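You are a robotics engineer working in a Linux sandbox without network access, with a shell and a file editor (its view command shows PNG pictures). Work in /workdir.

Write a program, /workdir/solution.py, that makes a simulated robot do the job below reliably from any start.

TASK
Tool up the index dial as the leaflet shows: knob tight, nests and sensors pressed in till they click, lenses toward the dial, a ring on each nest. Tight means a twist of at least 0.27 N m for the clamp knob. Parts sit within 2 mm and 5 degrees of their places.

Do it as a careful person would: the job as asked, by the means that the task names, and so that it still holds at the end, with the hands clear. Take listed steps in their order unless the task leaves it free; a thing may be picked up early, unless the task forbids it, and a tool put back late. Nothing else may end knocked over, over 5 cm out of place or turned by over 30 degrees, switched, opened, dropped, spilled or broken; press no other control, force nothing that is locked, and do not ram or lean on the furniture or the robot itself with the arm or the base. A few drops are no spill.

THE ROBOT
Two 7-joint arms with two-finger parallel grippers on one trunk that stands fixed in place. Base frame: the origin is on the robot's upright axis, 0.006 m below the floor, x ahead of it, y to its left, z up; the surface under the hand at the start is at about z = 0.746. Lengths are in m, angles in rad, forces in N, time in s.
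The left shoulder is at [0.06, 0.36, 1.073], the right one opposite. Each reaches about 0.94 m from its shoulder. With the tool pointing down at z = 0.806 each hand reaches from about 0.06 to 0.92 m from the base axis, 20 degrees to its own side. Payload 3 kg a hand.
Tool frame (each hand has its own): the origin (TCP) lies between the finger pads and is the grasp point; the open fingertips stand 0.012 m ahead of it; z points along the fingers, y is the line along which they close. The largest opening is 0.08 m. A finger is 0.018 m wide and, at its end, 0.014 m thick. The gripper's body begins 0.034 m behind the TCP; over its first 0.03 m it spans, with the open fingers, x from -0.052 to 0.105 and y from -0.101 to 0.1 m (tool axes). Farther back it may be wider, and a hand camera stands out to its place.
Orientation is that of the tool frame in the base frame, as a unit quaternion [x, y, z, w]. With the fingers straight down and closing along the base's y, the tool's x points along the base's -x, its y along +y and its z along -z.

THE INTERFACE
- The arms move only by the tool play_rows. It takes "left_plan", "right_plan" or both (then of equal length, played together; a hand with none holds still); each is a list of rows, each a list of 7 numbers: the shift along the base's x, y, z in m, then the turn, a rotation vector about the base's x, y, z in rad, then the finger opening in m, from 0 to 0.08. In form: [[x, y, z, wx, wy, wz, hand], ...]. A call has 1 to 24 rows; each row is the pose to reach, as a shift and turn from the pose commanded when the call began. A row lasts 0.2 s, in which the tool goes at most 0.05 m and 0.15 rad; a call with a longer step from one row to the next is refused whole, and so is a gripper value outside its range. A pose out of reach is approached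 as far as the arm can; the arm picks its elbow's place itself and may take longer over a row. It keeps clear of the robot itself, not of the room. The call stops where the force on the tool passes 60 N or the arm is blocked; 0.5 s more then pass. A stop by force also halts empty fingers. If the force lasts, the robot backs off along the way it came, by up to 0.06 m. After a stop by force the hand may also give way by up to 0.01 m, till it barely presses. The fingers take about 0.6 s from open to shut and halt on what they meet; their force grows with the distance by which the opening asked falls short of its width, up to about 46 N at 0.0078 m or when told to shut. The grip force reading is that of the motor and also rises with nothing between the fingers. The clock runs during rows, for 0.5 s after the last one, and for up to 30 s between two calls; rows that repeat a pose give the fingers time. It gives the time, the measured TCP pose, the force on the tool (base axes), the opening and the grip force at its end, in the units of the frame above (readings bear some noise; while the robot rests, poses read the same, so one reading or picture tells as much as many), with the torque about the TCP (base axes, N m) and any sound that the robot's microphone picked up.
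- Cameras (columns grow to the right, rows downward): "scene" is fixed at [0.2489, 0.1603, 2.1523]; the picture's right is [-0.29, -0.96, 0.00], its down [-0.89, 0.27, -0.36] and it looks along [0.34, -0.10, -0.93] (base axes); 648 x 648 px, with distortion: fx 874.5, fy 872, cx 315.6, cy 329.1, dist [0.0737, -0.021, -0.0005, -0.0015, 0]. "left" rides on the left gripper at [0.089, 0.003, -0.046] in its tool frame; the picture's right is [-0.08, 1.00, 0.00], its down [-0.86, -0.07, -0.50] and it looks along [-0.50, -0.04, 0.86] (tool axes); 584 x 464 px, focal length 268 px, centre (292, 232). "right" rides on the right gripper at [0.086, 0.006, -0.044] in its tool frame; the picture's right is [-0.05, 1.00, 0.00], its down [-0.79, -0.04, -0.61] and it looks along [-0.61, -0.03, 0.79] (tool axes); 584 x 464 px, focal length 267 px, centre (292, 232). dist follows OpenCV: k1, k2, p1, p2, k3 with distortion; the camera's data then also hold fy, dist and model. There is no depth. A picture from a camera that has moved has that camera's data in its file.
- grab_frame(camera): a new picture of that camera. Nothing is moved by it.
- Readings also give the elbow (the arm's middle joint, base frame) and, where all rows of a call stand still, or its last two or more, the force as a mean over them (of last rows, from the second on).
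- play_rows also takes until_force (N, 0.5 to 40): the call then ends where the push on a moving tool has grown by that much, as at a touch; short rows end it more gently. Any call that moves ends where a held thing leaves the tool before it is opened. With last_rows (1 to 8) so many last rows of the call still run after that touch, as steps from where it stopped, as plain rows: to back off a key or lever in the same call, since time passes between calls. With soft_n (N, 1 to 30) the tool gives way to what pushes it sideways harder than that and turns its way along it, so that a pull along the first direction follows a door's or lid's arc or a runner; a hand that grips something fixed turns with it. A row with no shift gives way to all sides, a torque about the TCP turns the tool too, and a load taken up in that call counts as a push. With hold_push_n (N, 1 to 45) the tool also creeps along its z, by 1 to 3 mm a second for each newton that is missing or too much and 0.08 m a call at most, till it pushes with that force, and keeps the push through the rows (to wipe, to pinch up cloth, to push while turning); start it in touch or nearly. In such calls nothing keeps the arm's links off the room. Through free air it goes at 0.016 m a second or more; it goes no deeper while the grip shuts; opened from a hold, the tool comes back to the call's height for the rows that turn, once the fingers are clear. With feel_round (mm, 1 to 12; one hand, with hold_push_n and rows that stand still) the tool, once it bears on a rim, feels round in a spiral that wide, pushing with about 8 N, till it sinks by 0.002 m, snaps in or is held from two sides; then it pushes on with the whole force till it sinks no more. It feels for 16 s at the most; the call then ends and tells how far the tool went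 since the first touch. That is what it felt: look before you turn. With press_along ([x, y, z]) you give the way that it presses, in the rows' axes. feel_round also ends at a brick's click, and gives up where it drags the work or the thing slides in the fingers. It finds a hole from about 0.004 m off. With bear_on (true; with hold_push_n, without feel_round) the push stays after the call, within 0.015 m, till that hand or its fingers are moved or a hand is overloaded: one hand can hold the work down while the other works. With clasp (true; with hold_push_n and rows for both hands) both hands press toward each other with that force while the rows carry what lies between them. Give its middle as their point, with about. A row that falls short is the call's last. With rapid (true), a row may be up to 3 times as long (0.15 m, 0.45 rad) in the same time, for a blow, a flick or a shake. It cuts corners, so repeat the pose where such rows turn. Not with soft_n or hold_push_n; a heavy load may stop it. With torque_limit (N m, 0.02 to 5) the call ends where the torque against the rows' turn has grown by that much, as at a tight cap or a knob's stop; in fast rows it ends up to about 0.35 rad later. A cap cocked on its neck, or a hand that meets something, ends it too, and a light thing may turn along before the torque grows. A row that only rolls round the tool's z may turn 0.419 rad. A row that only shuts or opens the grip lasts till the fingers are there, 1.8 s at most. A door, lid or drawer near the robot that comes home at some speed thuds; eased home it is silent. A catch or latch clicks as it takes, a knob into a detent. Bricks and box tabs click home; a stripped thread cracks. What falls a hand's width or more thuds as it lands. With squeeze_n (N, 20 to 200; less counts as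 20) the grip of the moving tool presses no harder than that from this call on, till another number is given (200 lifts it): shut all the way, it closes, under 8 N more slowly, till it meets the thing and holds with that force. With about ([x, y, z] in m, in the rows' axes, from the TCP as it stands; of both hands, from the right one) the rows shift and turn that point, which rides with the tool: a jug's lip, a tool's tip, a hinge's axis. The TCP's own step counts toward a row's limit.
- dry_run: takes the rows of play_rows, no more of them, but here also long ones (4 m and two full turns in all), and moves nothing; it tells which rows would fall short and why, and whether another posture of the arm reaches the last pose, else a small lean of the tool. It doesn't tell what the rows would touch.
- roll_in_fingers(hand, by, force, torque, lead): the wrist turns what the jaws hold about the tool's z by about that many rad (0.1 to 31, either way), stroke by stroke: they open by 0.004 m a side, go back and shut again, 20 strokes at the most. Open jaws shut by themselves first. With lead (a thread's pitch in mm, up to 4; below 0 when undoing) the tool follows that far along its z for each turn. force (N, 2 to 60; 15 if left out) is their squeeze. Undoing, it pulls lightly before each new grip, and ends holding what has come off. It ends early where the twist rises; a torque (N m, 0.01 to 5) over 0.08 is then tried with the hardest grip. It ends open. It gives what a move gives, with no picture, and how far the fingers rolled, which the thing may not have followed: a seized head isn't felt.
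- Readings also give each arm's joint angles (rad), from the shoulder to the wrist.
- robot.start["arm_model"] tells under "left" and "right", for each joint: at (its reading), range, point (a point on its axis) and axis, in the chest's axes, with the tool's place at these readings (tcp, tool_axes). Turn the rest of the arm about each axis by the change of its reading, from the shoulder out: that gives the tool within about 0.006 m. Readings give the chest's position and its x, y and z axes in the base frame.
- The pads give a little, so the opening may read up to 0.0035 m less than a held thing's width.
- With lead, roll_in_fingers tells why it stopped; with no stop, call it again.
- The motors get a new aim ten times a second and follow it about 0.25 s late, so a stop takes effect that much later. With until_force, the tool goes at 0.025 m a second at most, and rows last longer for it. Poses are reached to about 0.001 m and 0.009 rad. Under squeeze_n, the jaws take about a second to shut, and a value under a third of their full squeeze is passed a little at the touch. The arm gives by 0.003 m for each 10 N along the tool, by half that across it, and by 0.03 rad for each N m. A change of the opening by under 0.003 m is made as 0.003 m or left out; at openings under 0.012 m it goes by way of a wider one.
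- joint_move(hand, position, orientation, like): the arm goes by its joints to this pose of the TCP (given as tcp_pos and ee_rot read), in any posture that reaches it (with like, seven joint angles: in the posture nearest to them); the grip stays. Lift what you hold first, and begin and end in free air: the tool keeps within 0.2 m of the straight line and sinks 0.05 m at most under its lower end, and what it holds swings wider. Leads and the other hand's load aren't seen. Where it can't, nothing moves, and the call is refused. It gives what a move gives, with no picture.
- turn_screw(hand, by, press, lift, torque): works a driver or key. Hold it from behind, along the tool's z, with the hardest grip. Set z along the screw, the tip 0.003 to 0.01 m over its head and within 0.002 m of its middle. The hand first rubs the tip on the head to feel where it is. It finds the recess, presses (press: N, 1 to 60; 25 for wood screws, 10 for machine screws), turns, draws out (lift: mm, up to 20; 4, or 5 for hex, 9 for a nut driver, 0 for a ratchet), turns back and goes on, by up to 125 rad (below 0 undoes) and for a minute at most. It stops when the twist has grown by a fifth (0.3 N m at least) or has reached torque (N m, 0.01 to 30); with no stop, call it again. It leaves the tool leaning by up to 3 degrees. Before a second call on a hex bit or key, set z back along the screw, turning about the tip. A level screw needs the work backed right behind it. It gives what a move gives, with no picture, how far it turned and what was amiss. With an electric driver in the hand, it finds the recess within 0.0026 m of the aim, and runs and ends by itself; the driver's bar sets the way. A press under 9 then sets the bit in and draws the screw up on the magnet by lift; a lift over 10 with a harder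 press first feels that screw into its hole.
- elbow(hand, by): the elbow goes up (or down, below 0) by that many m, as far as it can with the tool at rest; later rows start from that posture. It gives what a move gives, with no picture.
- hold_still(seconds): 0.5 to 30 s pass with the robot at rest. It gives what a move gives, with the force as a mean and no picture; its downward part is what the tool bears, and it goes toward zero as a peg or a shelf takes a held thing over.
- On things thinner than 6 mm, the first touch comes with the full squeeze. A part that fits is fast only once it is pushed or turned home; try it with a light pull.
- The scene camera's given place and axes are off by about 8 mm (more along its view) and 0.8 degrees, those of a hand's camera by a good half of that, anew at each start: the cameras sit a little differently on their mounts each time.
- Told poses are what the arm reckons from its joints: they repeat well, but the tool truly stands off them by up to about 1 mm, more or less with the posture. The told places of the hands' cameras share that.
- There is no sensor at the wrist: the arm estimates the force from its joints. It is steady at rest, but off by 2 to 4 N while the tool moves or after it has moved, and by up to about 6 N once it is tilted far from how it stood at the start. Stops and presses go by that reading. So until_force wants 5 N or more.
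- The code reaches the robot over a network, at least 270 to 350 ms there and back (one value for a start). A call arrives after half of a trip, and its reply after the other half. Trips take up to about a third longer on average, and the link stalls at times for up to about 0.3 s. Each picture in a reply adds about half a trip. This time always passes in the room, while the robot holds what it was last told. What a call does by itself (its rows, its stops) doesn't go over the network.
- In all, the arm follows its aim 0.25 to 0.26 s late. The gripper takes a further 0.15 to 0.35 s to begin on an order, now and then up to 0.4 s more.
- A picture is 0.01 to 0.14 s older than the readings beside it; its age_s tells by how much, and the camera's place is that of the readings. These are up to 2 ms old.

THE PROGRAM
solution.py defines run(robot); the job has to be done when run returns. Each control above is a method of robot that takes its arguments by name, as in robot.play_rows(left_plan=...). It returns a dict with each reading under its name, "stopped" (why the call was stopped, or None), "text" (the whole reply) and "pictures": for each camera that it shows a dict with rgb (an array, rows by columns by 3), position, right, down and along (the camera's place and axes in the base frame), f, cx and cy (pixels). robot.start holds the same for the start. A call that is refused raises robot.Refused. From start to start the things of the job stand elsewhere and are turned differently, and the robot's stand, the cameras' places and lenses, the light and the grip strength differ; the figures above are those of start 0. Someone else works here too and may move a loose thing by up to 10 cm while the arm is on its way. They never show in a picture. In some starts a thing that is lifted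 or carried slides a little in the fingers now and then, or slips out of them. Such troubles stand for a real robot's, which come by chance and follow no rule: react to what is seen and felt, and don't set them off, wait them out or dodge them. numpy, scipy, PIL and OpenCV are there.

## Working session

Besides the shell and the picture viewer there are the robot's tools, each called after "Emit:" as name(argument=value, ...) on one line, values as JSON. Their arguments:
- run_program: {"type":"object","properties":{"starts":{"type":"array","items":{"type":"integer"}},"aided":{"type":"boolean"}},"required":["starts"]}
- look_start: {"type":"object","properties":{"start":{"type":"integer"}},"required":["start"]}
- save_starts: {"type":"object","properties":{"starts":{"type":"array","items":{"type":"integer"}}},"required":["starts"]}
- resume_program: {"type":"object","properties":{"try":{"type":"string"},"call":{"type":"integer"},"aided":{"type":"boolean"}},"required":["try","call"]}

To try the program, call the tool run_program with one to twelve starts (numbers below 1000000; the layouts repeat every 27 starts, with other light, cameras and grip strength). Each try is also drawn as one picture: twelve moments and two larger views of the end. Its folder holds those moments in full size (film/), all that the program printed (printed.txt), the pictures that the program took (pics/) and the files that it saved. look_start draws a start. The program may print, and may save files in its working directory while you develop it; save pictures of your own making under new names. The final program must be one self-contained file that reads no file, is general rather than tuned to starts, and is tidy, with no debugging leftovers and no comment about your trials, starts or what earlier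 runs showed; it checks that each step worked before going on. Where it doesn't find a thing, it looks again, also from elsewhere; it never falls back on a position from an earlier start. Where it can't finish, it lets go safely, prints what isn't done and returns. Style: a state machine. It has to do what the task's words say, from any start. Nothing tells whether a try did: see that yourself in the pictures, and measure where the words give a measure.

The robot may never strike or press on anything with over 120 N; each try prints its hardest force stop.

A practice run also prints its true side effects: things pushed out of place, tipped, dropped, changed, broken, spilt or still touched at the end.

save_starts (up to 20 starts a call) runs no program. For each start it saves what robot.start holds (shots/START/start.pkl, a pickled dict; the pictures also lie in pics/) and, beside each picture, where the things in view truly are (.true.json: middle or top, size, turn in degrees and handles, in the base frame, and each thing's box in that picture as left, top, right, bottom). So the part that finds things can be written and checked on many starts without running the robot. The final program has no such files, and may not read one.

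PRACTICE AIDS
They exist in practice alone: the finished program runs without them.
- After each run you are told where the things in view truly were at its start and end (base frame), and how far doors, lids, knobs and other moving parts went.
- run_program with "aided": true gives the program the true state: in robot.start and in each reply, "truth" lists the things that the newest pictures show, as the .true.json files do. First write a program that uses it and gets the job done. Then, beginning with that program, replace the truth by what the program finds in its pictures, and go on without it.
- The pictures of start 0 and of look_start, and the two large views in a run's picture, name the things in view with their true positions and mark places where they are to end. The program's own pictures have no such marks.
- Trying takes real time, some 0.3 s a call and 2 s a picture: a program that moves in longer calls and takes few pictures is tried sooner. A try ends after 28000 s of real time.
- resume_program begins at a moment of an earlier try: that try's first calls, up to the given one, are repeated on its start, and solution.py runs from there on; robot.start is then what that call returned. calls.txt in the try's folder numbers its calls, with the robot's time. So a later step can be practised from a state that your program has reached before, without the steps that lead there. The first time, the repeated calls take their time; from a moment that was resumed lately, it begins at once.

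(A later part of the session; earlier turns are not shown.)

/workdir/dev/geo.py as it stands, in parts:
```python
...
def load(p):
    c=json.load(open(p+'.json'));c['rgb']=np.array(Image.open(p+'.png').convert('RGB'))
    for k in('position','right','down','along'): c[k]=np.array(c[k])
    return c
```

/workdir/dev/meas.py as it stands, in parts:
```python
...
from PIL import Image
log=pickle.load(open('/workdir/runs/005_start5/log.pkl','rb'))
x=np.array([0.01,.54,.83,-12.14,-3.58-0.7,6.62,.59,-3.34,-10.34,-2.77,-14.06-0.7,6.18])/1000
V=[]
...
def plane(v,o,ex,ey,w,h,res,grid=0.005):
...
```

View /workdir/pics/m.png

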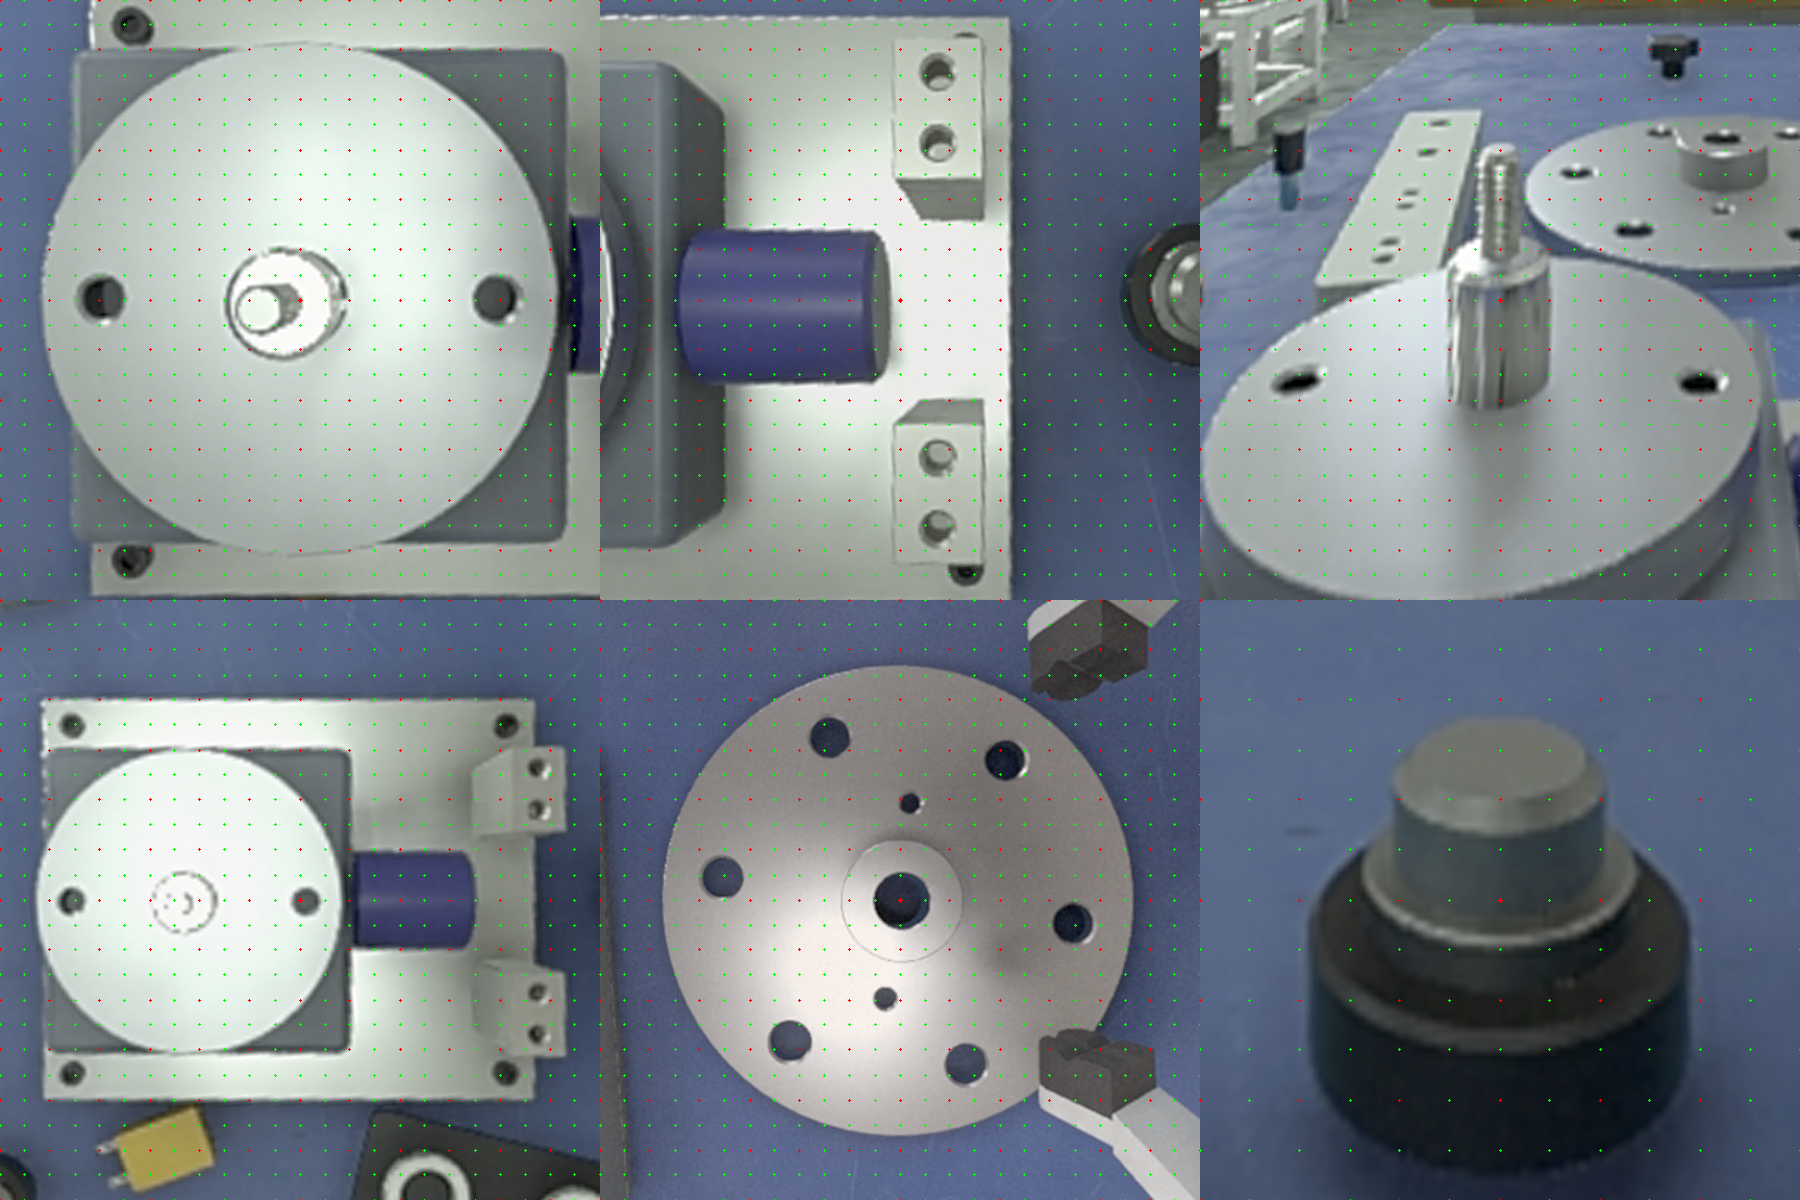

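```bash
cd /workdir; cat > dev/base1.py <<'E'
import numpy as np, pickle, time
from scipy.spatial.transform import Rotation as Rot
np.set_printoptions(precision=4,suppress=True,linewidth=150)
D=np.diag([-1.,1,-1]);Z=np.array([0,0,1.]);rad=np.radians
LOG=[]
def rz(a): return Rot.from_euler('z',a).as_matrix()
def rv(v): return Rot.from_rotvec(v).as_matrix()
def down(yaw): return rz(rad(yaw))@D
class Arm:
    def __init__(s,robot,name):
        s.r=robot;s.n=name;s.read(robot.start if name+'_tcp_pos' in robot.start else robot.hold_still(seconds=0.5));s.g=0.08 if s.o[name+'_gripper_force']<5 else 0
    def read(s,o,tag=None):
        n=s.n;s.o=o;s.p=np.array(o[n+'_tcp_pos']);s.R=Rot.from_quat(o[n+'_ee_rot']).as_matrix()
        if tag:
            ex={k:v for k,v in o.items() if k not in('text','t','truth','pictures') and not k.startswith(('left_','right_','chest')) and 'joints allow' not in k and v is not None}
            print(tag,o['t'],s.p,'F',o[n+'_wrist_force'],'T',o[n+'_torque'],'gap',o[n+'_finger_gap'],o[n+'_gripper_force'],ex)
        return o
    def rows(s,rows,tag=None,**kw): return s.read(s.r.play_rows(**{s.n+'_plan':[list(map(float,r)) for r in rows]},**kw),tag)
    def go(s,p=None,R=None,g=None,step=0.045,tag=None,fix=False,**kw):
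        p=s.p if p is None else np.array(p,float);R=s.R if R is None else R;g=s.g if g is None else g
        while True:
            d=p-s.p;w=Rot.from_matrix(R@s.R.T).as_rotvec()
            n=max(1,int(np.ceil(max(np.linalg.norm(d)/step,np.linalg.norm(w)/0.14))));m=min(n,24)
            o=s.rows([[*(d*i/n),*(w*i/n),g] for i in range(1,m+1)],tag,**kw);s.g=g
            if m==n or o['stopped']: break
        if fix:
            for k in range(2):
                print('  err',(s.p-p)*1000,Rot.from_matrix(R@s.R.T).as_rotvec()*1000);o=s.go(p,R)
            print('  err',(s.p-p)*1000,Rot.from_matrix(R@s.R.T).as_rotvec()*1000)
        return o
    def grip(s,g,tag=None,**kw): s.g=g;return s.rows([[0,0,0,0,0,0,g]],tag,**kw)
    def still(s,n,tag=None,**kw): return s.rows([[0,0,0,0,0,0,s.g]]*n,tag,**kw)
    def shot(s,name=None,near=None):
        o=s.r.grab_frame(camera=s.n);c=o['pictures'][s.n];LOG.append((s.n,{k:v for k,v in s.o.items() if k!='pictures'},c))
        near=s.p if near is None else near
        for t in o.get('truth',[]):
            if name and name in t['name'] and np.linalg.norm(np.array(t['centre'])-near)<0.13: print('  truth',t['name'],t['centre'],t['yaw'],t['tilt'],t['foot_top_z'])
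def run(robot):
    try: main(robot)
    finally: pickle.dump(LOG,open('log.pkl','wb'))
E
cat dev/base1.py > solution.py; cat >> solution.py <<'E'
T=0.7304;B=np.array([0.4493,-0.0426,T]);BR=rz(rad(-4.44))
def pick(A,p,R,g,tag,**kw):
    p=np.array(p);A.go([*A.p[:2],T+0.2]);A.go([*p[:2],T+0.2],R,g);A.go(p+Z*0.04);A.shot();A.go(p,R,step=0.02,tag='at');A.grip(0,tag,**kw);A.go([*p[:2],T+0.2],R,tag='lift');A.shot(tag)
def main(robot):
    L=Arm(robot,'left');R=Arm(robot,'right')
    R.go([0.35,-0.5,1.06])
    pick(L,[.523,.209,T+0.0235],down(30),0.07,'plate')
    r=down(-56.6);L.go(B+Z*0.2,r);L.go(B+Z*0.14,r,fix=True);L.shot('plate')
    L.go(B+Z*0.082,r,step=0.004,until_force=12,tag='down');L.shot('plate');L.still(3,'still')
    L.grip(0.07,'open');L.go(L.p+Z*0.06);L.shot('plate')
    for p,s in (([.319,.204],-1),([.673,.239],1)):
        pick(L,[*p,T+0.034],down(0),0.04,'dowel')
        r=down(-4.4);h=B+BR@[0.04*s,0.0025 if s>0 else 0,0];L.go(h+Z*0.2,r);L.go(h+Z*0.113,r,fix=True);L.shot('dowel')
        L.go(h+Z*0.083,r,step=0.002,until_force=7,tag='down');L.shot('dowel')
        L.still(10,'feel',hold_push_n=15,feel_round=4);L.shot('dowel');L.shot('plate')
        L.grip(0.03,'open');L.go(L.p+Z*0.06);L.shot('dowel')
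    pick(L,[.303,.113,T+0.0135],down(0),0.06,'washer')
    r=down(-4.4);L.go(B+Z*0.2,r);L.go(B+Z*0.128,r,fix=True);L.shot('washer')
    L.go(B+Z*0.098,r,step=0.002,until_force=7,tag='down');L.shot('washer')
    L.grip(0.05,'open');L.go(L.p+Z*0.06);L.shot('washer')
    pick(L,[.51,.416,T+0.024],down(0),0.06,'knob')
    r=down(-4.4);L.go(B+Z*0.2,r);L.go(B+Z*0.14,r,fix=True);L.shot('knob')
    L.go(B+Z*0.118,r,step=0.002,until_force=7,tag='down');L.shot('knob')
    for i in range(3):
        L.read(robot.roll_in_fingers(hand='left',by=31,lead=1.25,torque=0.5,force=20),'roll');L.shot('knob')
    L.grip(0.06,'open');L.go(L.p+Z*0.06);L.shot('knob')
E
```

```text
(no output)
```

Emit:
run_program(starts=[5], aided=true)

```text
start 5: the program ran to its end; ended at 337 s after 104 calls; force stops 0; side effects: none; picture: runs/006_start5/film.png
truly, at the start (base frame, m): dial plate middle [0.523, 0.209, 0.744], turned 172.0 degrees; pull dowel middle [0.319, 0.204, 0.749], turned 135.0 degrees; pull dowel middle [0.673, 0.239, 0.749], turned 65.0 degrees; thick washer middle [0.303, 0.113, 0.735], turned 1.0 degrees; sample ring middle [0.53, -0.165, 0.75], turned 83.0 degrees; sample ring middle [0.587, -0.184, 0.75], turned -73.0 degrees; sample ring middle [0.511, -0.22, 0.75], turned -173.0 degrees; sample ring middle [0.568, -0.239, 0.75], turned -150.0 degrees; sample ring middle [0.493, -0.275, 0.75], turned -108.0 degrees; sample ring middle [0.55, -0.294, 0.75], turned -30.0 degrees; ring sensor middle [0.305, 0.01, 0.738], turned 166.0 degrees; ring sensor middle [0.424, -0.142, 0.738], turned 105.0 degrees; clamp knob middle [0.51, 0.416, 0.745], turned -72.0 degrees; ring nest middle [0.297, -0.11, 0.748], turned 70.0 degrees; ring nest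 middle [0.632, -0.054, 0.748], turned -156.0 degrees; ring nest middle [0.493, -0.39, 0.748], turned 140.0 degrees
truly, at the end (base frame, m): dial plate middle [0.449, -0.043, 0.808], turned 84.0 degrees; pull dowel middle [0.41, -0.039, 0.814], turned 126.0 degrees; pull dowel middle [0.489, -0.048, 0.814], turned 57.0 degrees; thick washer middle [0.449, -0.043, 0.825], turned -3.0 degrees; sample ring middle [0.53, -0.165, 0.75], turned 83.0 degrees; sample ring middle [0.587, -0.184, 0.75], turned -73.0 degrees; sample ring middle [0.511, -0.22, 0.75], turned -173.0 degrees; sample ring middle [0.568, -0.239, 0.75], turned -150.0 degrees; sample ring middle [0.493, -0.275, 0.75], turned -108.0 degrees; sample ring middle [0.55, -0.294, 0.75], turned -30.0 degrees; ring sensor middle [0.305, 0.01, 0.738], turned 166.0 degrees; ring sensor middle [0.424, -0.142, 0.738], turned 105.0 degrees; clamp knob middle [0.45, -0.045, 0.844], turned -87.0 degrees; ring nest middle [0.297, -0.11, 0.748], turned 70.0 degrees; ring nest middle [0.632, -0.054, 0.748], turned -156.0 degrees; ring nest middle [0.493, -0.39, 0.748], turned 140.0 degrees
-3.0, -0.6] T [0.17, -0.18, 0.06] gap 0.0328 65.4 {'stopped': "stopped in row 15 (left hand): the force on the tool changed by as much as was asked; the commanded pose now lies on the row's line, as far along as the tool got", 'stopped in row 15 (left hand)': "the force on the tool changed by as much as was asked; the commanded pose now lies on the row's line, as far along as the tool got"}
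  truth thick washer [0.449, -0.043, 0.825] -3.0 0 [0.82, 0.83]
open 135.8 [ 0.4497 -0.0431  0.8342] F [-1.3, -2.2, -0.3] T [0.18, -0.19, 0.05] gap 0.0498 0.1 {}
  truth thick washer [0.449, -0.043, 0.825] -3.0 0 [0.821, 0.83]
at 145.3 [0.51   0.4154 0.7543] F [-0.8, -2.1, -1.4] T [0.23, -0.2, 0.02] gap 0.0598 0.0 {}
knob 147.3 [0.5096 0.4156 0.7541] F [0.1, -1.8, -2.0] T [0.25, -0.11, -0.03] gap 0.0372 65.0 {}
lift 149.0 [0.5094 0.4165 0.9295] F [-0.9, -0.2, -0.2] T [-0.02, -0.09, 0.01] gap 0.0372 64.8 {}
  truth clamp knob [0.51, 0.415, 0.921] -72.0 0 [0.907, 0.936]
  err [-0.5 -0.5  0.4] [ 5.9202 -2.2294  1.244 ]
  err [ 0.6  0.1 -0. ] [-7.9192  2.3062  1.244 ]
  err [-0.5 -0.6  0.2] [ 5.9202 -2.2294  1.244 ]
  truth clamp knob [0.449, -0.044, 0.861] -77.0 1 [0.847, 0.876]
down 159.0 [ 0.4497 -0.0442  0.8611] F [2.0, -2.4, 0.0] T [-0.03, -0.08, -0.02] gap 0.0372 65.0 {'stopped': "stopped in row 7 (left hand): the force on the tool changed by as much as was asked; the commanded pose now lies on the row's line, as far along as the tool got", 'stopped in row 7 (left hand)': "the force on the tool changed by as much as was asked; the commanded pose now lies on the row's line, as far along as the tool got"}
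  truth clamp knob [0.45, -0.045, 0.851] -78.0 0 [0.837, 0.866]
roll 219.3 [ 0.4494 -0.0439  0.8589] F [0.8, -2.1, 0.6] T [0.23, 0.02, 0.02] gap 0.0577 0.2 {'fingers rolled': 17.279, 'strokes': 6}
  truth clamp knob [0.451, -0.043, 0.848] 13.0 0 [0.834, 0.863]
roll 290.4 [ 0.4492 -0.0439  0.8576] F [0.0, -1.3, -1.0] T [0.08, -0.1, 0.02] gap 0.0575 0.1 {'fingers rolled': 15.708, 'strokes': 6}
  truth clamp knob [0.448, -0.044, 0.845] -168.0 0 [0.83, 0.859]
roll 333.4 [ 0.45   -0.0449  0.8578] F [-1.3, -0.6, 1.4] T [-0.06, -0.26, 0.0] gap 0.058 0.0 {'stopped': 'the twist at the wrist rose to the torque asked for', 'fingers rolled': 5.219, 'strokes': 4}
  truth clamp knob [0.45, -0.045, 0.844] -87.0 0 [0.83, 0.859]
open 335.5 [ 0.45   -0.0449  0.8578] F [-1.3, -0.6, 1.4] T [-0.08, -0.26, 0.0] gap 0.061 0.0 {}
  truth clamp knob [0.45, -0.045, 0.844] -87.0 0 [0.83, 0.859]
```

```bash
cd /workdir; cat $(ls -d runs/* | tail -1)/printed.txt
```

```text
at 9.8 [0.5237 0.209  0.7537] F [-0.4, 1.1, 0.4] T [-0.03, -0.1, -0.04] gap 0.07 0.0 {}
plate 11.9 [0.5232 0.2091 0.7537] F [-1.0, -1.8, 2.6] T [0.1, -0.18, -0.07] gap 0.0438 65.0 {}
lift 13.8 [0.5232 0.2089 0.9298] F [1.9, 0.2, -6.4] T [-0.08, 0.09, -0.14] gap 0.0438 64.8 {}
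  truth dial plate [0.523, 0.208, 0.92] 172.0 0 [0.907, 0.933]
  err [-0.2 -0.8 -0.2] [-3.5233  1.8971  4.7692]
  err [-0.6  0.4  0.7] [-1.7619  0.9487 -4.175 ]
  err [ 0.3 -0.3 -0.5] [ 0.6776 -7.182   4.7692]
  truth dial plate [0.45, -0.042, 0.86] 85.0 0 [0.846, 0.874]
down 26.9 [ 0.4497 -0.0442  0.8173] F [0.1, -5.8, -7.3] T [0.26, -0.34, 0.09] gap 0.0438 65.2 {'stopped': "stopped in row 15 (left hand): the force on the tool changed by as much as was asked; the commanded pose now lies on the row's line, as far along as the tool got", 'stopped in row 15 (left hand)': "the force on the tool changed by as much as was asked; the commanded pose now lies on the row's line, as far along as the tool got"}
  truth dial plate [0.45, -0.043, 0.808] 86.0 0 [0.794, 0.821]
still 29.0 [ 0.4497 -0.0442  0.8173] F [1.2, -8.5, -8.0] T [0.26, -0.37, 0.08] gap 0.0438 65.3 {}
open 31.4 [ 0.4495 -0.0435  0.8166] F [-0.1, -0.1, 0.1] T [0.02, -0.14, 0.15] gap 0.0699 0.0 {}
  truth dial plate [0.45, -0.043, 0.808] 86.0 0 [0.795, 0.821]
at 40.9 [0.3198 0.2048 0.7637] F [-0.3, -0.9, -0.7] T [0.14, -0.18, 0.08] gap 0.0398 0.1 {}
dowel 42.4 [0.3198 0.2048 0.7639] F [-0.6, -1.8, -1.7] T [0.29, -0.19, 0.06] gap 0.0127 65.1 {}
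lift 44.3 [0.3189 0.2036 0.9304] F [0.7, -2.3, -0.1] T [0.29, -0.14, 0.07] gap 0.0127 65.4 {}
  truth pull dowel [0.318, 0.204, 0.915] 135.0 0 [0.896, 0.934]
  err [0.58   0.1034 0.2   ] [2.3062 7.9192 1.244 ]
  err [ 0.38    0.4034 -0.1   ] [-4.2284 -5.8434  1.244 ]
  err [ 0.38    0.4034 -0.3   ] [ 5.9202 -2.2294  1.244 ]
  truth pull dowel [0.41, -0.039, 0.828] 130.0 0 [0.809, 0.847]
down 53.5 [ 0.4095 -0.0403  0.8346] F [0.6, -0.6, -0.3] T [0.1, -0.1, 0.01] gap 0.0127 65.4 {'stopped': "stopped in row 7 (left hand): the force on the tool changed by as much as was asked; the commanded pose now lies on the row's line, as far along as the tool got", 'stopped in row 7 (left hand)': "the force on the tool changed by as much as was asked; the commanded pose now lies on the row's line, as far along as the tool got"}
  truth pull dowel [0.409, -0.04, 0.819] 131.0 1 [0.8, 0.838]
feel 71.5 [ 0.4119 -0.0362  0.828 ] F [-2.2, -0.6, 9.6] T [-0.15, -0.12, 0.02] gap 0.0127 64.7 {'the left tool went since the first touch': [0.0026, 0.004, -0.0065]}
  truth pull dowel [0.411, -0.036, 0.814] 122.0 1 [0.794, 0.833]
  truth dial plate [0.45, -0.044, 0.808] 79.0 0 [0.795, 0.821]
open 74.9 [ 0.4118 -0.0361  0.8279] F [-0.6, 1.2, 0.7] T [-0.13, -0.21, 0.03] gap 0.0297 0.1 {}
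  truth pull dowel [0.411, -0.036, 0.814] 122.0 1 [0.794, 0.833]
at 84.2 [0.6731 0.2388 0.7634] F [-0.2, 1.2, 0.0] T [-0.03, -0.18, 0.04] gap 0.0398 0.0 {}
dowel 85.7 [0.6731 0.2391 0.7636] F [0.5, 1.8, 0.2] T [-0.1, -0.03, 0.05] gap 0.0126 64.8 {}
lift 87.3 [0.6729 0.2393 0.9301] F [1.7, -1.5, -0.3] T [0.15, 0.13, -0.08] gap 0.0126 64.5 {}
  truth pull dowel [0.673, 0.24, 0.916] 65.0 0 [0.897, 0.935]
  err [-0.0735 -0.0959  0.6   ] [-3.7673  6.1501  5.2415]
  err [-0.3735  0.0041 -1.    ] [-2.1528 -3.9215 -2.7543]
  err [-0.2735  0.0041  0.    ] [-2.1528 -3.9215 -2.7543]
  truth pull dowel [0.411, -0.036, 0.814] 122.0 1 [0.794, 0.833]
  truth pull dowel [0.489, -0.043, 0.829] 60.0 0 [0.81, 0.848]
down 96.7 [ 0.4901 -0.0436  0.8358] F [1.1, -1.9, -0.2] T [0.12, -0.04, 0.09] gap 0.0126 64.7 {'stopped': "stopped in row 7 (left hand): the force on the tool changed by as much as was asked; the commanded pose now lies on the row's line, as far along as the tool got", 'stopped in row 7 (left hand)': "the force on the tool changed by as much as was asked; the commanded pose now lies on the row's line, as far along as the tool got"}
  truth pull dowel [0.411, -0.036, 0.814] 122.0 1 [0.794, 0.833]
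  truth pull dowel [0.49, -0.043, 0.822] 60.0 0 [0.802, 0.841]
feel 107.8 [ 0.4888 -0.0481  0.8273] F [0.9, 0.7, 1.1] T [0.02, -0.03, 0.02] gap 0.0127 64.2 {'stopped': 'stopped in row 10 (left hand): it sank and bears again, or is held from two sides; the commanded pose is now the measured one', 'the left tool went since the first touch': [-0.0021, -0.0041, -0.0084], 'stopped in row 10 (left hand)': 'it sank and bears again, or is held from two sides; the commanded pose is now the measured one'}
  truth pull dowel [0.41, -0.039, 0.814] 126.0 1 [0.794, 0.833]
  truth pull dowel [0.489, -0.048, 0.814] 57.0 2 [0.794, 0.833]
  truth dial plate [0.449, -0.043, 0.808] 84.0 0 [0.795, 0.821]
open 110.5 [ 0.4888 -0.0481  0.8273] F [0.9, 0.3, -0.7] T [0.05, -0.01, 0.0] gap 0.0298 0.0 {}
  truth pull dowel [0.41, -0.039, 0.814] 126.0 1 [0.794, 0.833]
  truth pull dowel [0.489, -0.048, 0.814] 57.0 2 [0.794, 0.833]
at 119.3 [0.3033 0.1134 0.7439] F [-0.3, -1.0, -0.1] T [0.12, -0.14, -0.01] gap 0.0598 0.0 {}
washer 121.4 [0.3033 0.1135 0.7441] F [-0.3, -1.0, 0.2] T [0.13, -0.14, 0.03] gap 0.0328 64.9 {}
lift 123.4 [0.3026 0.1132 0.9296] F [1.1, -1.9, -3.1] T [0.1, -0.03, 0.0] gap 0.0328 64.8 {}
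  truth thick washer [0.302, 0.113, 0.921] 1.0 0 [0.917, 0.926]
  err [-0.1  0.2  0.2] [4.0746 1.8453 3.2428]
  err [ 0.3  0.7 -0.5] [-8.1492 -3.6907  3.2428]
  err [ 0.7 -0.3  0.6] [ 1.9992 -0.0768 -4.7536]
  truth thick washer [0.45, -0.043, 0.85] -3.0 0 [0.845, 0.854]
down 133.7 [ 0.4498 -0.0431  0.8342] F [-0.9, -3.0, -0.6] T [0.17, -0.18, 0.06] gap 0.0328 65.4 {'stopped': "stopped in row 15 (left hand): the force on the tool changed by as much as was asked; the commanded pose now lies on the row's line, as far along as the tool got", 'stopped in row 15 (left hand)': "the force on the tool changed by as much as was asked; the commanded pose now lies on the row's line, as far along as the tool got"}
  truth thick washer [0.449, -0.043, 0.825] -3.0 0 [0.82, 0.83]
open 135.8 [ 0.4497 -0.0431  0.8342] F [-1.3, -2.2, -0.3] T [0.18, -0.19, 0.05] gap 0.0498 0.1 {}
  truth thick washer [0.449, -0.043, 0.825] -3.0 0 [0.821, 0.83]
at 145.3 [0.51   0.4154 0.7543] F [-0.8, -2.1, -1.4] T [0.23, -0.2, 0.02] gap 0.0598 0.0 {}
knob 147.3 [0.5096 0.4156 0.7541] F [0.1, -1.8, -2.0] T [0.25, -0.11, -0.03] gap 0.0372 65.0 {}
lift 149.0 [0.5094 0.4165 0.9295] F [-0.9, -0.2, -0.2] T [-0.02, -0.09, 0.01] gap 0.0372 64.8 {}
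  truth clamp knob [0.51, 0.415, 0.921] -72.0 0 [0.907, 0.936]
  err [-0.5 -0.5  0.4] [ 5.9202 -2.2294  1.244 ]
  err [ 0.6  0.1 -0. ] [-7.9192  2.3062  1.244 ]
  err [-0.5 -0.6  0.2] [ 5.9202 -2.2294  1.244 ]
  truth clamp knob [0.449, -0.044, 0.861] -77.0 1 [0.847, 0.876]
down 159.0 [ 0.4497 -0.0442  0.8611] F [2.0, -2.4, 0.0] T [-0.03, -0.08, -0.02] gap 0.0372 65.0 {'stopped': "stopped in row 7 (left hand): the force on the tool changed by as much as was asked; the commanded pose now lies on the row's line, as far along as the tool got", 'stopped in row 7 (left hand)': "the force on the tool changed by as much as was asked; the commanded pose now lies on the row's line, as far along as the tool got"}
  truth clamp knob [0.45, -0.045, 0.851] -78.0 0 [0.837, 0.866]
roll 219.3 [ 0.4494 -0.0439  0.8589] F [0.8, -2.1, 0.6] T [0.23, 0.02, 0.02] gap 0.0577 0.2 {'fingers rolled': 17.279, 'strokes': 6}
  truth clamp knob [0.451, -0.043, 0.848] 13.0 0 [0.834, 0.863]
roll 290.4 [ 0.4492 -0.0439  0.8576] F [0.0, -1.3, -1.0] T [0.08, -0.1, 0.02] gap 0.0575 0.1 {'fingers rolled': 15.708, 'strokes': 6}
  truth clamp knob [0.448, -0.044, 0.845] -168.0 0 [0.83, 0.859]
roll 333.4 [ 0.45   -0.0449  0.8578] F [-1.3, -0.6, 1.4] T [-0.06, -0.26, 0.0] gap 0.058 0.0 {'stopped': 'the twist at the wrist rose to the torque asked for', 'fingers rolled': 5.219, 'strokes': 4}
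  truth clamp knob [0.45, -0.045, 0.844] -87.0 0 [0.83, 0.859]
open 335.5 [ 0.45   -0.0449  0.8578] F [-1.3, -0.6, 1.4] T [-0.08, -0.26, 0.0] gap 0.061 0.0 {}
  truth clamp knob [0.45, -0.045, 0.844] -87.0 0 [0.83, 0.859]
```

```bash
cd /workdir; python3 - <<'E'
s=open('dev/base1.py').read()
s=s.replace("ex={k:v for","ex={k:(v[:95] if isinstance(v,str) else v) for").replace("'chest'))","'chest','stopped in'))")
open('dev/base1.py','w').write(s)
E
cat dev/base1.py > solution.py; cat >> solution.py <<'E'
T=0.7304;B=np.array([0.4493,-0.0426,T]);BR=rz(rad(-4.44))
def pick(A,p,R,g,tag,**kw):
    p=np.array(p);A.go([*A.p[:2],T+0.2]);A.go([*p[:2],T+0.2],R,g);A.go(p+Z*0.04,R);A.shot();A.go(p,R,step=0.02);A.grip(0,tag,**kw);A.go([*p[:2],T+0.2],R);A.shot(tag)
def push(A,n,dz=0.002,lim=40):
    out=[]
    for i in range(n):
        o=A.rows([[0,0,-dz,0,0,0,A.g]]);f=o[A.n+'_wrist_force']
        ex=[v for k,v in o.items() if k not in('text','t','truth','pictures') and not k.startswith(('left','right','chest','stopped in')) and v]
        out.append('%.1f:%s%s'%((A.p[2]-T)*1000,np.round(f).astype(int),ex or ''))
        if f[2]>lim: break
    print(' '.join(out))
def G(phi,side):
    z=-np.array([0,np.sin(rad(phi)),np.cos(rad(phi))]);y=np.array([side,0,0.]);return np.c_[np.cross(y,z),y,z]
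def main(robot):
    L=Arm(robot,'left');R=Arm(robot,'right')
    R.go([0.35,-0.5,1.06])
    pick(L,[.523,.209,T+0.0235],down(30),0.07,'plate')
    r=down(-56.6);L.go(B+Z*0.2,r);L.go(B+Z*0.14,r)
    L.go(B+Z*0.082,r,step=0.004,until_force=12)
    L.grip(0.07);L.go(L.p+Z*0.06);L.shot('plate')
    for p,s in (([.319,.204],-1),([.673,.239],1)):
        pick(L,[*p,T+0.034],down(0),0.04,'dowel')
        r=down(-4.4);h=B+BR@[0.04*s,0.001 if s>0 else 0,0];L.go(h+Z*0.2,r);L.go(h+Z*0.110,r);L.shot('dowel')
        push(L,20);L.shot('dowel')
        L.grip(0.03,'open');L.go(L.p+Z*0.06);L.shot('dowel')
    SR=np.c_[rz(rad(166))[:,0],Z,rz(rad(76))[:,0]];Sp=np.array([.305,.01,T+.008])-SR[:,2]*0.011
    GA=G(105,1);pA=np.array([0,.007,.004]);GB=G(0,-1);pB=np.array([0,0,.032])
    print('A x',SR@GA[:,0],'B x',GB[:,0])
    pick(L,Sp+SR@pA,SR@GA,0.05,'sensor')
    H=np.array([.42,0,1.0]);L.go(H+[0,.05,0],down(0));L.go(H+[0,.05,0],down(-90));RA=rv([-rad(52),0,0])@down(-90);L.go(H,RA,tag='H')
    HR=RA@GA.T;Hp=H-HR@pA;RB=HR@GB;PB=Hp+HR@pB
    R.go(PB-RB[:,2]*0.15+[0,-.05,0],down(90),0.045);R.go(PB-RB[:,2]*0.12,RB,tag='pre');R.shot();L.shot('sensor');R.go(PB-RB[:,2]*0.04,RB,tag='pre');R.shot();L.shot();R.go(PB,RB,step=.01,tag='in');R.shot();L.shot()
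    robot.grab_frame(camera='scene')
    R.grip(0,'grip');L.grip(0.05,'rel');L.go(H-RA[:,2]*0.06,RA,tag='back');R.shot('sensor');L.go([.4,.45,1.05],down(-90))
    h=B+BR@[0.1175,-0.0385,0];r=down(-4.4);R.go(h+Z*0.22,r);R.go(h+Z*0.116,r);R.shot('sensor');push(R,20);R.shot('sensor');R.grip(0.045,'open');R.go(R.p+Z*0.06);R.shot('sensor')
    for p,q,a,e in (([.493,-.39],[.53,-.165],-90,0),([.297,-.11],[.511,-.22],-150,0.002)):
        pick(R,[*p,T+0.034],down(0),0.05,'nest')
        h=B+BR@rz(rad(a))@[0.071,e,0];R.go(h+Z*0.2,r);R.go(h+Z*0.11,r);R.shot('nest');push(R,20);R.shot('nest');R.grip(0.045,'open');R.go(R.p+Z*0.06);R.shot('nest')
        pick(R,[*q,T+0.023],down(-20),0.045,'sample')
        h=B+BR@rz(rad(a))@[0.071,e/2,0];R.go(h+Z*0.2,r);R.go(h+Z*0.112,r);R.shot('sample');push(R,10,lim=15);R.shot('sample');R.grip(0.045,'open');R.go(R.p+Z*0.06);R.shot('sample')
    R.go([.45,-.3,1.0],down(0),0.08);L.go([.45,.03,.98],down(0),0.08)
    r=rv([rad(58),0,0])@down(90);R.go([.45,-.2,1.07],down(90));R.go([.43,-.13,1.08],r);R.shot();L.go(R=down(-45));R.shot();L.go(R=down(-90));R.shot();L.grip(0.02);R.shot();L.go([.45,.08,.98],down(0));L.go(R=down(88));R.shot()
    print('.'*2500)
E
```

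```text
(no output)
```

Emit:
run_program(starts=[5], aided=true)

```text
start 5: the program ran to its end; ended at 335 s after 253 calls; force stops 0; side effects: none; picture: runs/007_start5/film.png
truly, at the start (base frame, m): dial plate middle [0.523, 0.209, 0.744], turned 172.0 degrees; pull dowel middle [0.319, 0.204, 0.749], turned 135.0 degrees; pull dowel middle [0.673, 0.239, 0.749], turned 65.0 degrees; thick washer middle [0.303, 0.113, 0.735], turned 1.0 degrees; sample ring middle [0.53, -0.165, 0.75], turned 83.0 degrees; sample ring middle [0.587, -0.184, 0.75], turned -73.0 degrees; sample ring middle [0.511, -0.22, 0.75], turned -173.0 degrees; sample ring middle [0.568, -0.239, 0.75], turned -150.0 degrees; sample ring middle [0.493, -0.275, 0.75], turned -108.0 degrees; sample ring middle [0.55, -0.294, 0.75], turned -30.0 degrees; ring sensor middle [0.305, 0.01, 0.738], turned 166.0 degrees; ring sensor middle [0.424, -0.142, 0.738], turned 105.0 degrees; clamp knob middle [0.51, 0.416, 0.745], turned -72.0 degrees; ring nest middle [0.297, -0.11, 0.748], turned 70.0 degrees; ring nest middle [0.632, -0.054, 0.748], turned -156.0 degrees; ring nest middle [0.493, -0.39, 0.748], turned 140.0 degrees
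truly, at the end (base frame, m): dial plate middle [0.45, -0.044, 0.808], turned 86.0 degrees; pull dowel middle [0.41, -0.041, 0.804], turned 130.0 degrees; pull dowel middle [0.49, -0.046, 0.804], turned 59.0 degrees; thick washer middle [0.303, 0.113, 0.735], turned 1.0 degrees; sample ring middle [0.587, -0.184, 0.75], turned -73.0 degrees; sample ring middle [0.386, -0.075, 0.823], turned -158.0 degrees; sample ring middle [0.568, -0.239, 0.75], turned -150.0 degrees; sample ring middle [0.493, -0.275, 0.75], turned -108.0 degrees; sample ring middle [0.55, -0.294, 0.75], turned -30.0 degrees; ring sensor middle [0.305, 0.01, 0.738], turned 166.0 degrees; clamp knob middle [0.51, 0.416, 0.745], turned -72.0 degrees; ring nest middle [0.386, -0.075, 0.812], turned 66.0 degrees; ring nest middle [0.632, -0.054, 0.748], turned -156.0 degrees; ring nest middle [0.445, -0.115, 0.812], turned 137.0 degrees; ring nest middle [0.357, -0.157, 0.748], turned -26.0 degrees; ring nest middle [0.333, -0.457, 0.748], turned 14.0 degrees
..........................................................................................................................................................................................................................................................................................................................................................................................................................................................................................................................................................................................................................................................................................................................................................................................................................................................................................................................................................................................................................................................................................................................................................................................................................................................................................................................................................................................................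.........................................................................................................................................................................................................................................................................................................................................................................................................................................................................................................................................................................................................................................................................................................................................................................................................................................................................................................................................................................................................................................................................................................................................................................................
```

```bash
cd /workdir; grep -v '^\.\.\.' $(ls -d runs/* | tail -1)/printed.txt
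```

```text
plate 11.9 [0.5238 0.2086 0.7535] F [0.3, 0.7, 0.2] T [-0.11, -0.08, 0.04] gap 0.0438 65.2 {}
  truth dial plate [0.522, 0.209, 0.921] 172.0 0 [0.907, 0.935]
  truth dial plate [0.45, -0.043, 0.808] 85.0 0 [0.795, 0.821]
dowel 36.3 [0.3191 0.204  0.7646] F [1.1, 0.0, 0.7] T [0.03, 0.01, -0.02] gap 0.0127 65.0 {}
  truth pull dowel [0.319, 0.203, 0.915] 135.0 0 [0.896, 0.935]
  truth pull dowel [0.41, -0.04, 0.825] 130.0 0 [0.806, 0.844]
107.3:[ 0  0 -1] 105.4:[ 0 -1 -1] 104.1:[ 1 -1  1] 104.1:[1 0 4] 104.1:[0 1 9] 101.6:[ 0 -1  9] 101.6:[-1  0 15] 101.2:[-2  0 19] 99.1:[-3  1 18] 98.6:[-4  2 22] 98.6:[-4  3 26] 97.1:[-4  2 27] 94.0:[-4  5 27] 91.9:[-4  3 24] 91.8:[-4  2 27] 88.7:[-2  2 25] 88.1:[-4  4 29] 88.1:[-4  5 33] 87.0:[-4  5 36] 87.0:[-5  6 40]
  truth pull dowel [0.411, -0.041, 0.804] 130.0 3 [0.784, 0.823]
open 67.3 [ 0.4104 -0.0406  0.8174] F [-0.1, -1.8, -0.1] T [0.22, -0.07, 0.07] gap 0.0305 0.1 {}
  truth pull dowel [0.41, -0.04, 0.804] 130.0 2 [0.784, 0.823]
dowel 78.1 [0.6733 0.2393 0.7634] F [1.0, -1.2, -0.3] T [0.1, 0.09, 0.0] gap 0.0126 64.7 {}
  truth pull dowel [0.672, 0.24, 0.916] 64.0 0 [0.897, 0.935]
  truth pull dowel [0.41, -0.04, 0.804] 130.0 2 [0.784, 0.823]
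  truth pull dowel [0.489, -0.044, 0.826] 60.0 0 [0.807, 0.845]
108.3:[ 0 -1  0] 105.6:[1 0 0] 104.5:[0 0 1] 103.5:[ 2 -1  4] 102.6:[ 2 -1  5] 100.5:[ 0 -1  5] 100.1:[-1  0  8] 98.5:[-1  0 10] 97.2:[ 0 -1 10] 96.8:[-1  0 13] 94.7:[-2 -1 14] 93.2:[-3 -1 14] 90.4:[-1  0 13] 88.3:[ 0 -1 12] 87.8:[-1  0 15] 86.7:[-2  0 17] 86.7:[-4  2 23] 86.7:[-5  4 28] 86.7:[-6  5 32] 86.7:[-8  6 37]
  truth pull dowel [0.41, -0.041, 0.804] 130.0 2 [0.784, 0.823]
  truth pull dowel [0.49, -0.047, 0.804] 59.0 0 [0.785, 0.823]
open 109.3 [ 0.4903 -0.047   0.817 ] F [1.3, 0.1, -0.9] T [-0.03, -0.02, 0.11] gap 0.0295 0.0 {}
  truth pull dowel [0.41, -0.041, 0.804] 130.0 2 [0.784, 0.823]
  truth pull dowel [0.49, -0.047, 0.804] 59.0 0 [0.785, 0.823]
A x [-0.2337 -0.9372 -0.2588] B x [ 0. -1.  0.]
sensor 123.4 [ 0.3069 -0.0015  0.7646] F [-3.9, -0.2, 46.9] T [-1.52, -2.47, -0.01] gap 0.0 36.5 {}
H 134.0 [ 0.4208 -0.0001  1.0001] F [0.0, -0.7, -1.4] T [-0.14, -0.02, -0.16] gap 0.0 36.8 {}
pre 139.7 [ 0.4195 -0.1223  1.0836] F [-2.6, -2.6, -0.2] T [0.21, -0.56, -0.5] gap 0.0449 0.2 {}
pre 142.0 [ 0.4208 -0.0595  1.0351] F [-1.4, -1.3, 0.3] T [0.49, -0.22, -0.23] gap 0.0449 0.1 {}
in 145.0 [ 0.4196 -0.0256  1.0122] F [-1.0, -0.5, -0.4] T [0.2, -0.22, 0.09] gap 0.0449 0.0 {}
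grip 148.4 [ 0.4194 -0.0258  1.0121] F [-1.0, -0.7, -0.4] T [0.22, -0.22, 0.08] gap 0.0 44.4 {}
rel 149.9 [ 0.4205 -0.0001  1.0002] F [1.5, 0.4, -0.9] T [-0.22, 0.04, -0.18] gap 0.0496 0.1 {}
back 151.2 [0.4192 0.0473 1.0365] F [1.4, 0.1, 0.0] T [0.03, -0.05, -0.26] gap 0.0496 0.0 {}
114.3:[-1 -1  2] 112.0:[-1  0  2] 110.2:[-1 -1  2] 108.0:[ 0 -1  2] 106.1:[0 0 2] 103.8:[1 0 1] 101.8:[1 0 1] 100.7:[ 1 -1  1] 98.0:[ 1 -1  1] 95.9:[ 1 -2  2] 93.3:[1 0 2] 92.4:[1 0 2] 89.9:[ 0 -1  1] 87.8:[0 0 2] 85.8:[-1 -1  1] 84.0:[-1 -1  2] 81.7:[-1 -2  2] 80.2:[-1 -1  3] 80.1:[-2 -2  6] 80.1:[-3 -2 11]
open 184.2 [ 0.5632 -0.0903  0.8105] F [-0.2, -0.2, 0.9] T [-0.02, -0.24, -0.06] gap 0.0447 0.0 {}
nest 195.7 [ 0.4934 -0.3897  0.7639] F [-0.1, -0.1, 0.5] T [0.15, -0.24, -0.05] gap 0.0246 64.5 {}
  truth ring nest [0.493, -0.392, 0.914] 140.0 0 [0.897, 0.932]
  truth ring nest [0.444, -0.116, 0.824] 136.0 0 [0.807, 0.841]
108.5:[-1 -1  0] 106.3:[ 0 -1  1] 104.1:[ 1 -1  1] 102.1:[-1  0  2] 100.1:[-2 -1  2] 99.1:[-2 -3  9] 99.1:[-2 -2 11] 99.1:[-4 -4 16] 99.2:[-6 -5 22] 99.0:[-4 -5 27] 97.8:[-5 -7 28]['snap'] 97.8:[ -7 -10  34] 97.7:[ -8 -12  40] 97.3:[-10 -12  46]
  truth ring nest [0.445, -0.116, 0.812] 136.0 1 [0.794, 0.83]
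open 221.1 [ 0.4451 -0.1152  0.8283] F [0.1, -0.1, 0.5] T [-0.07, -0.18, 0.08] gap 0.0445 0.1 {}
  truth ring nest [0.445, -0.115, 0.812] 136.0 0 [0.795, 0.83]
sample 231.6 [ 0.527  -0.1603  0.7712] F [-15.2, 1.1, 42.4] T [1.81, 2.56, 0.31] gap 0.0 48.4 {}
111.4:[ 0 -2  7] 111.3:[-2 -3 13] 111.1:[-4 -5 20]
open 243.3 [ 0.4442 -0.1131  0.8412] F [0.9, -1.8, 0.1] T [0.2, -0.09, -0.07] gap 0.0454 0.1 {}
nest 253.2 [ 0.2963 -0.1105  0.7636] F [0.1, -0.7, 1.0] T [0.18, -0.19, 0.13] gap 0.0251 65.2 {}
  truth ring nest [0.298, -0.11, 0.915] 70.0 0 [0.897, 0.932]
  truth ring nest [0.387, -0.075, 0.825] 66.0 0 [0.808, 0.843]
  truth ring nest [0.445, -0.115, 0.812] 137.0 0 [0.795, 0.83]
108.5:[ 1  0 -1] 106.3:[ 2 -1  0] 104.7:[2 0 0] 103.3:[0 0 2] 100.8:[-2  0  1] 99.2:[-4  0  3] 99.1:[-3 -1  7] 99.0:[-5 -2 14] 98.9:[-6 -4 20] 98.8:[-7 -6 26] 97.7:[-9 -8 29]['snap'] 97.7:[-12 -10  36] 97.6:[-13 -11  42]
  truth ring nest [0.386, -0.075, 0.812] 66.0 0 [0.795, 0.83]
  truth ring nest [0.445, -0.115, 0.812] 137.0 0 [0.795, 0.83]
  truth ring nest [0.357, -0.157, 0.748] -26.0 0 [0.73, 0.765]
open 275.9 [ 0.3847 -0.0751  0.8281] F [0.1, 0.1, -0.4] T [0.0, -0.12, -0.02] gap 0.0449 0.0 {}
  truth ring nest [0.386, -0.075, 0.812] 66.0 0 [0.795, 0.83]
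  truth ring nest [0.445, -0.115, 0.812] 137.0 0 [0.795, 0.83]
sample 286.6 [ 0.511  -0.2195  0.7538] F [0.0, -0.2, 0.0] T [-0.04, -0.08, 0.08] gap 0.0307 64.7 {}
  truth sample ring [0.511, -0.221, 0.926] -174.0 1 [0.923, 0.93]
  truth sample ring [0.386, -0.075, 0.838] -158.0 0 [0.834, 0.842]
109.5:[ 0 -2  1] 107.4:[ 0 -1  1] 105.4:[ 0 -1  0] 104.8:[-2 -2  4] 104.7:[-3 -4 10] 98.8:[-3 -1  0] 97.5:[-4 -1  2] 96.6:[-5 -3  7] 96.6:[-7 -4 13] 96.6:[-8 -6 19]
  truth sample ring [0.386, -0.075, 0.823] -158.0 0 [0.82, 0.827]
open 306.0 [ 0.3856 -0.0747  0.827 ] F [-1.1, 0.4, 0.5] T [-0.08, -0.23, -0.01] gap 0.0447 0.2 {}
  truth sample ring [0.386, -0.075, 0.823] -158.0 0 [0.82, 0.827]
```

```bash
cd /workdir; sed -i "s#^log=pickle.load(open('/workdir/runs/005_start5/log.pkl','rb'))#log=pickle.load(open('/workdir/runs/005_start5/log.pkl','rb'))+pickle.load(open('/workdir/runs/007_start5/log.pkl','rb'))+pickle.load(open('/workdir/runs/006_start5/log.pkl','rb'))#" dev/meas.py; python3 - <<'E'
import sys;sys.path.insert(0,'dev')
from meas import *
n7=len(pickle.load(open('/workdir/runs/007_start5/log.pkl','rb')));print(n7,len(V))
for i,v in enumerate(V): Image.fromarray(v['rgb']).save(f'dev/e5/{i:02d}.png')
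e=50+n7
ims=[]
for i,ax in((e-5,0),(e-3,1),(e-1,1)):
    o=V[i]['o'];p=np.array(o['left_tcp_pos']) ;R=Rot.from_quat(o['left_ee_rot']).as_matrix()
    if i==e-3: R=Rot.from_euler('z',-90,degrees=True).as_matrix()@np.diag([-1,1,-1.])
    if i==e-1: R=Rot.from_euler('z',88,degrees=True).as_matrix()@np.diag([-1,1,-1.]);p=np.array([.45,.08,.98])
    ims.append(plane(V[i],p+[0,0,.1],R[:,ax],[0,0,1],.26,.26,.26/640,.01))
a=np.hstack(ims)
b=np.hstack([cv2.resize(V[i]['rgb'][::-1,::-1],(640,508)) for i in (55,63,69)])
c=np.hstack([cv2.resize(V[i]['rgb'][::-1,::-1],(640,508)) for i in (77,92,e+24)])
Image.fromarray(np.vstack([a,b,c])).save('pics/m.png')
cp=[]
for s in range(40):
    d=pickle.load(open(f'shots/{s}/start.pkl','rb'))
    for n in('left','right'):
        R=Rot.from_quat(d[n+'_ee_rot']).as_matrix();c=d['pictures'][n];cp.append(np.r_[R.T@(c['position']-d[n+'_tcp_pos']),R.T@c['along'],c['f']])
print(np.min(cp,0).round(3),np.max(cp,0).round(3))
E
```

```text
50 132
[ 8.100e-02 -6.000e-03 -5.100e-02 -6.290e-01 -7.000e-02  7.770e-01
  2.322e+02] [ 9.50e-02  7.00e-03 -4.30e-02 -4.88e-01  6.80e-02  8.71e-01  2.93e+02]
```

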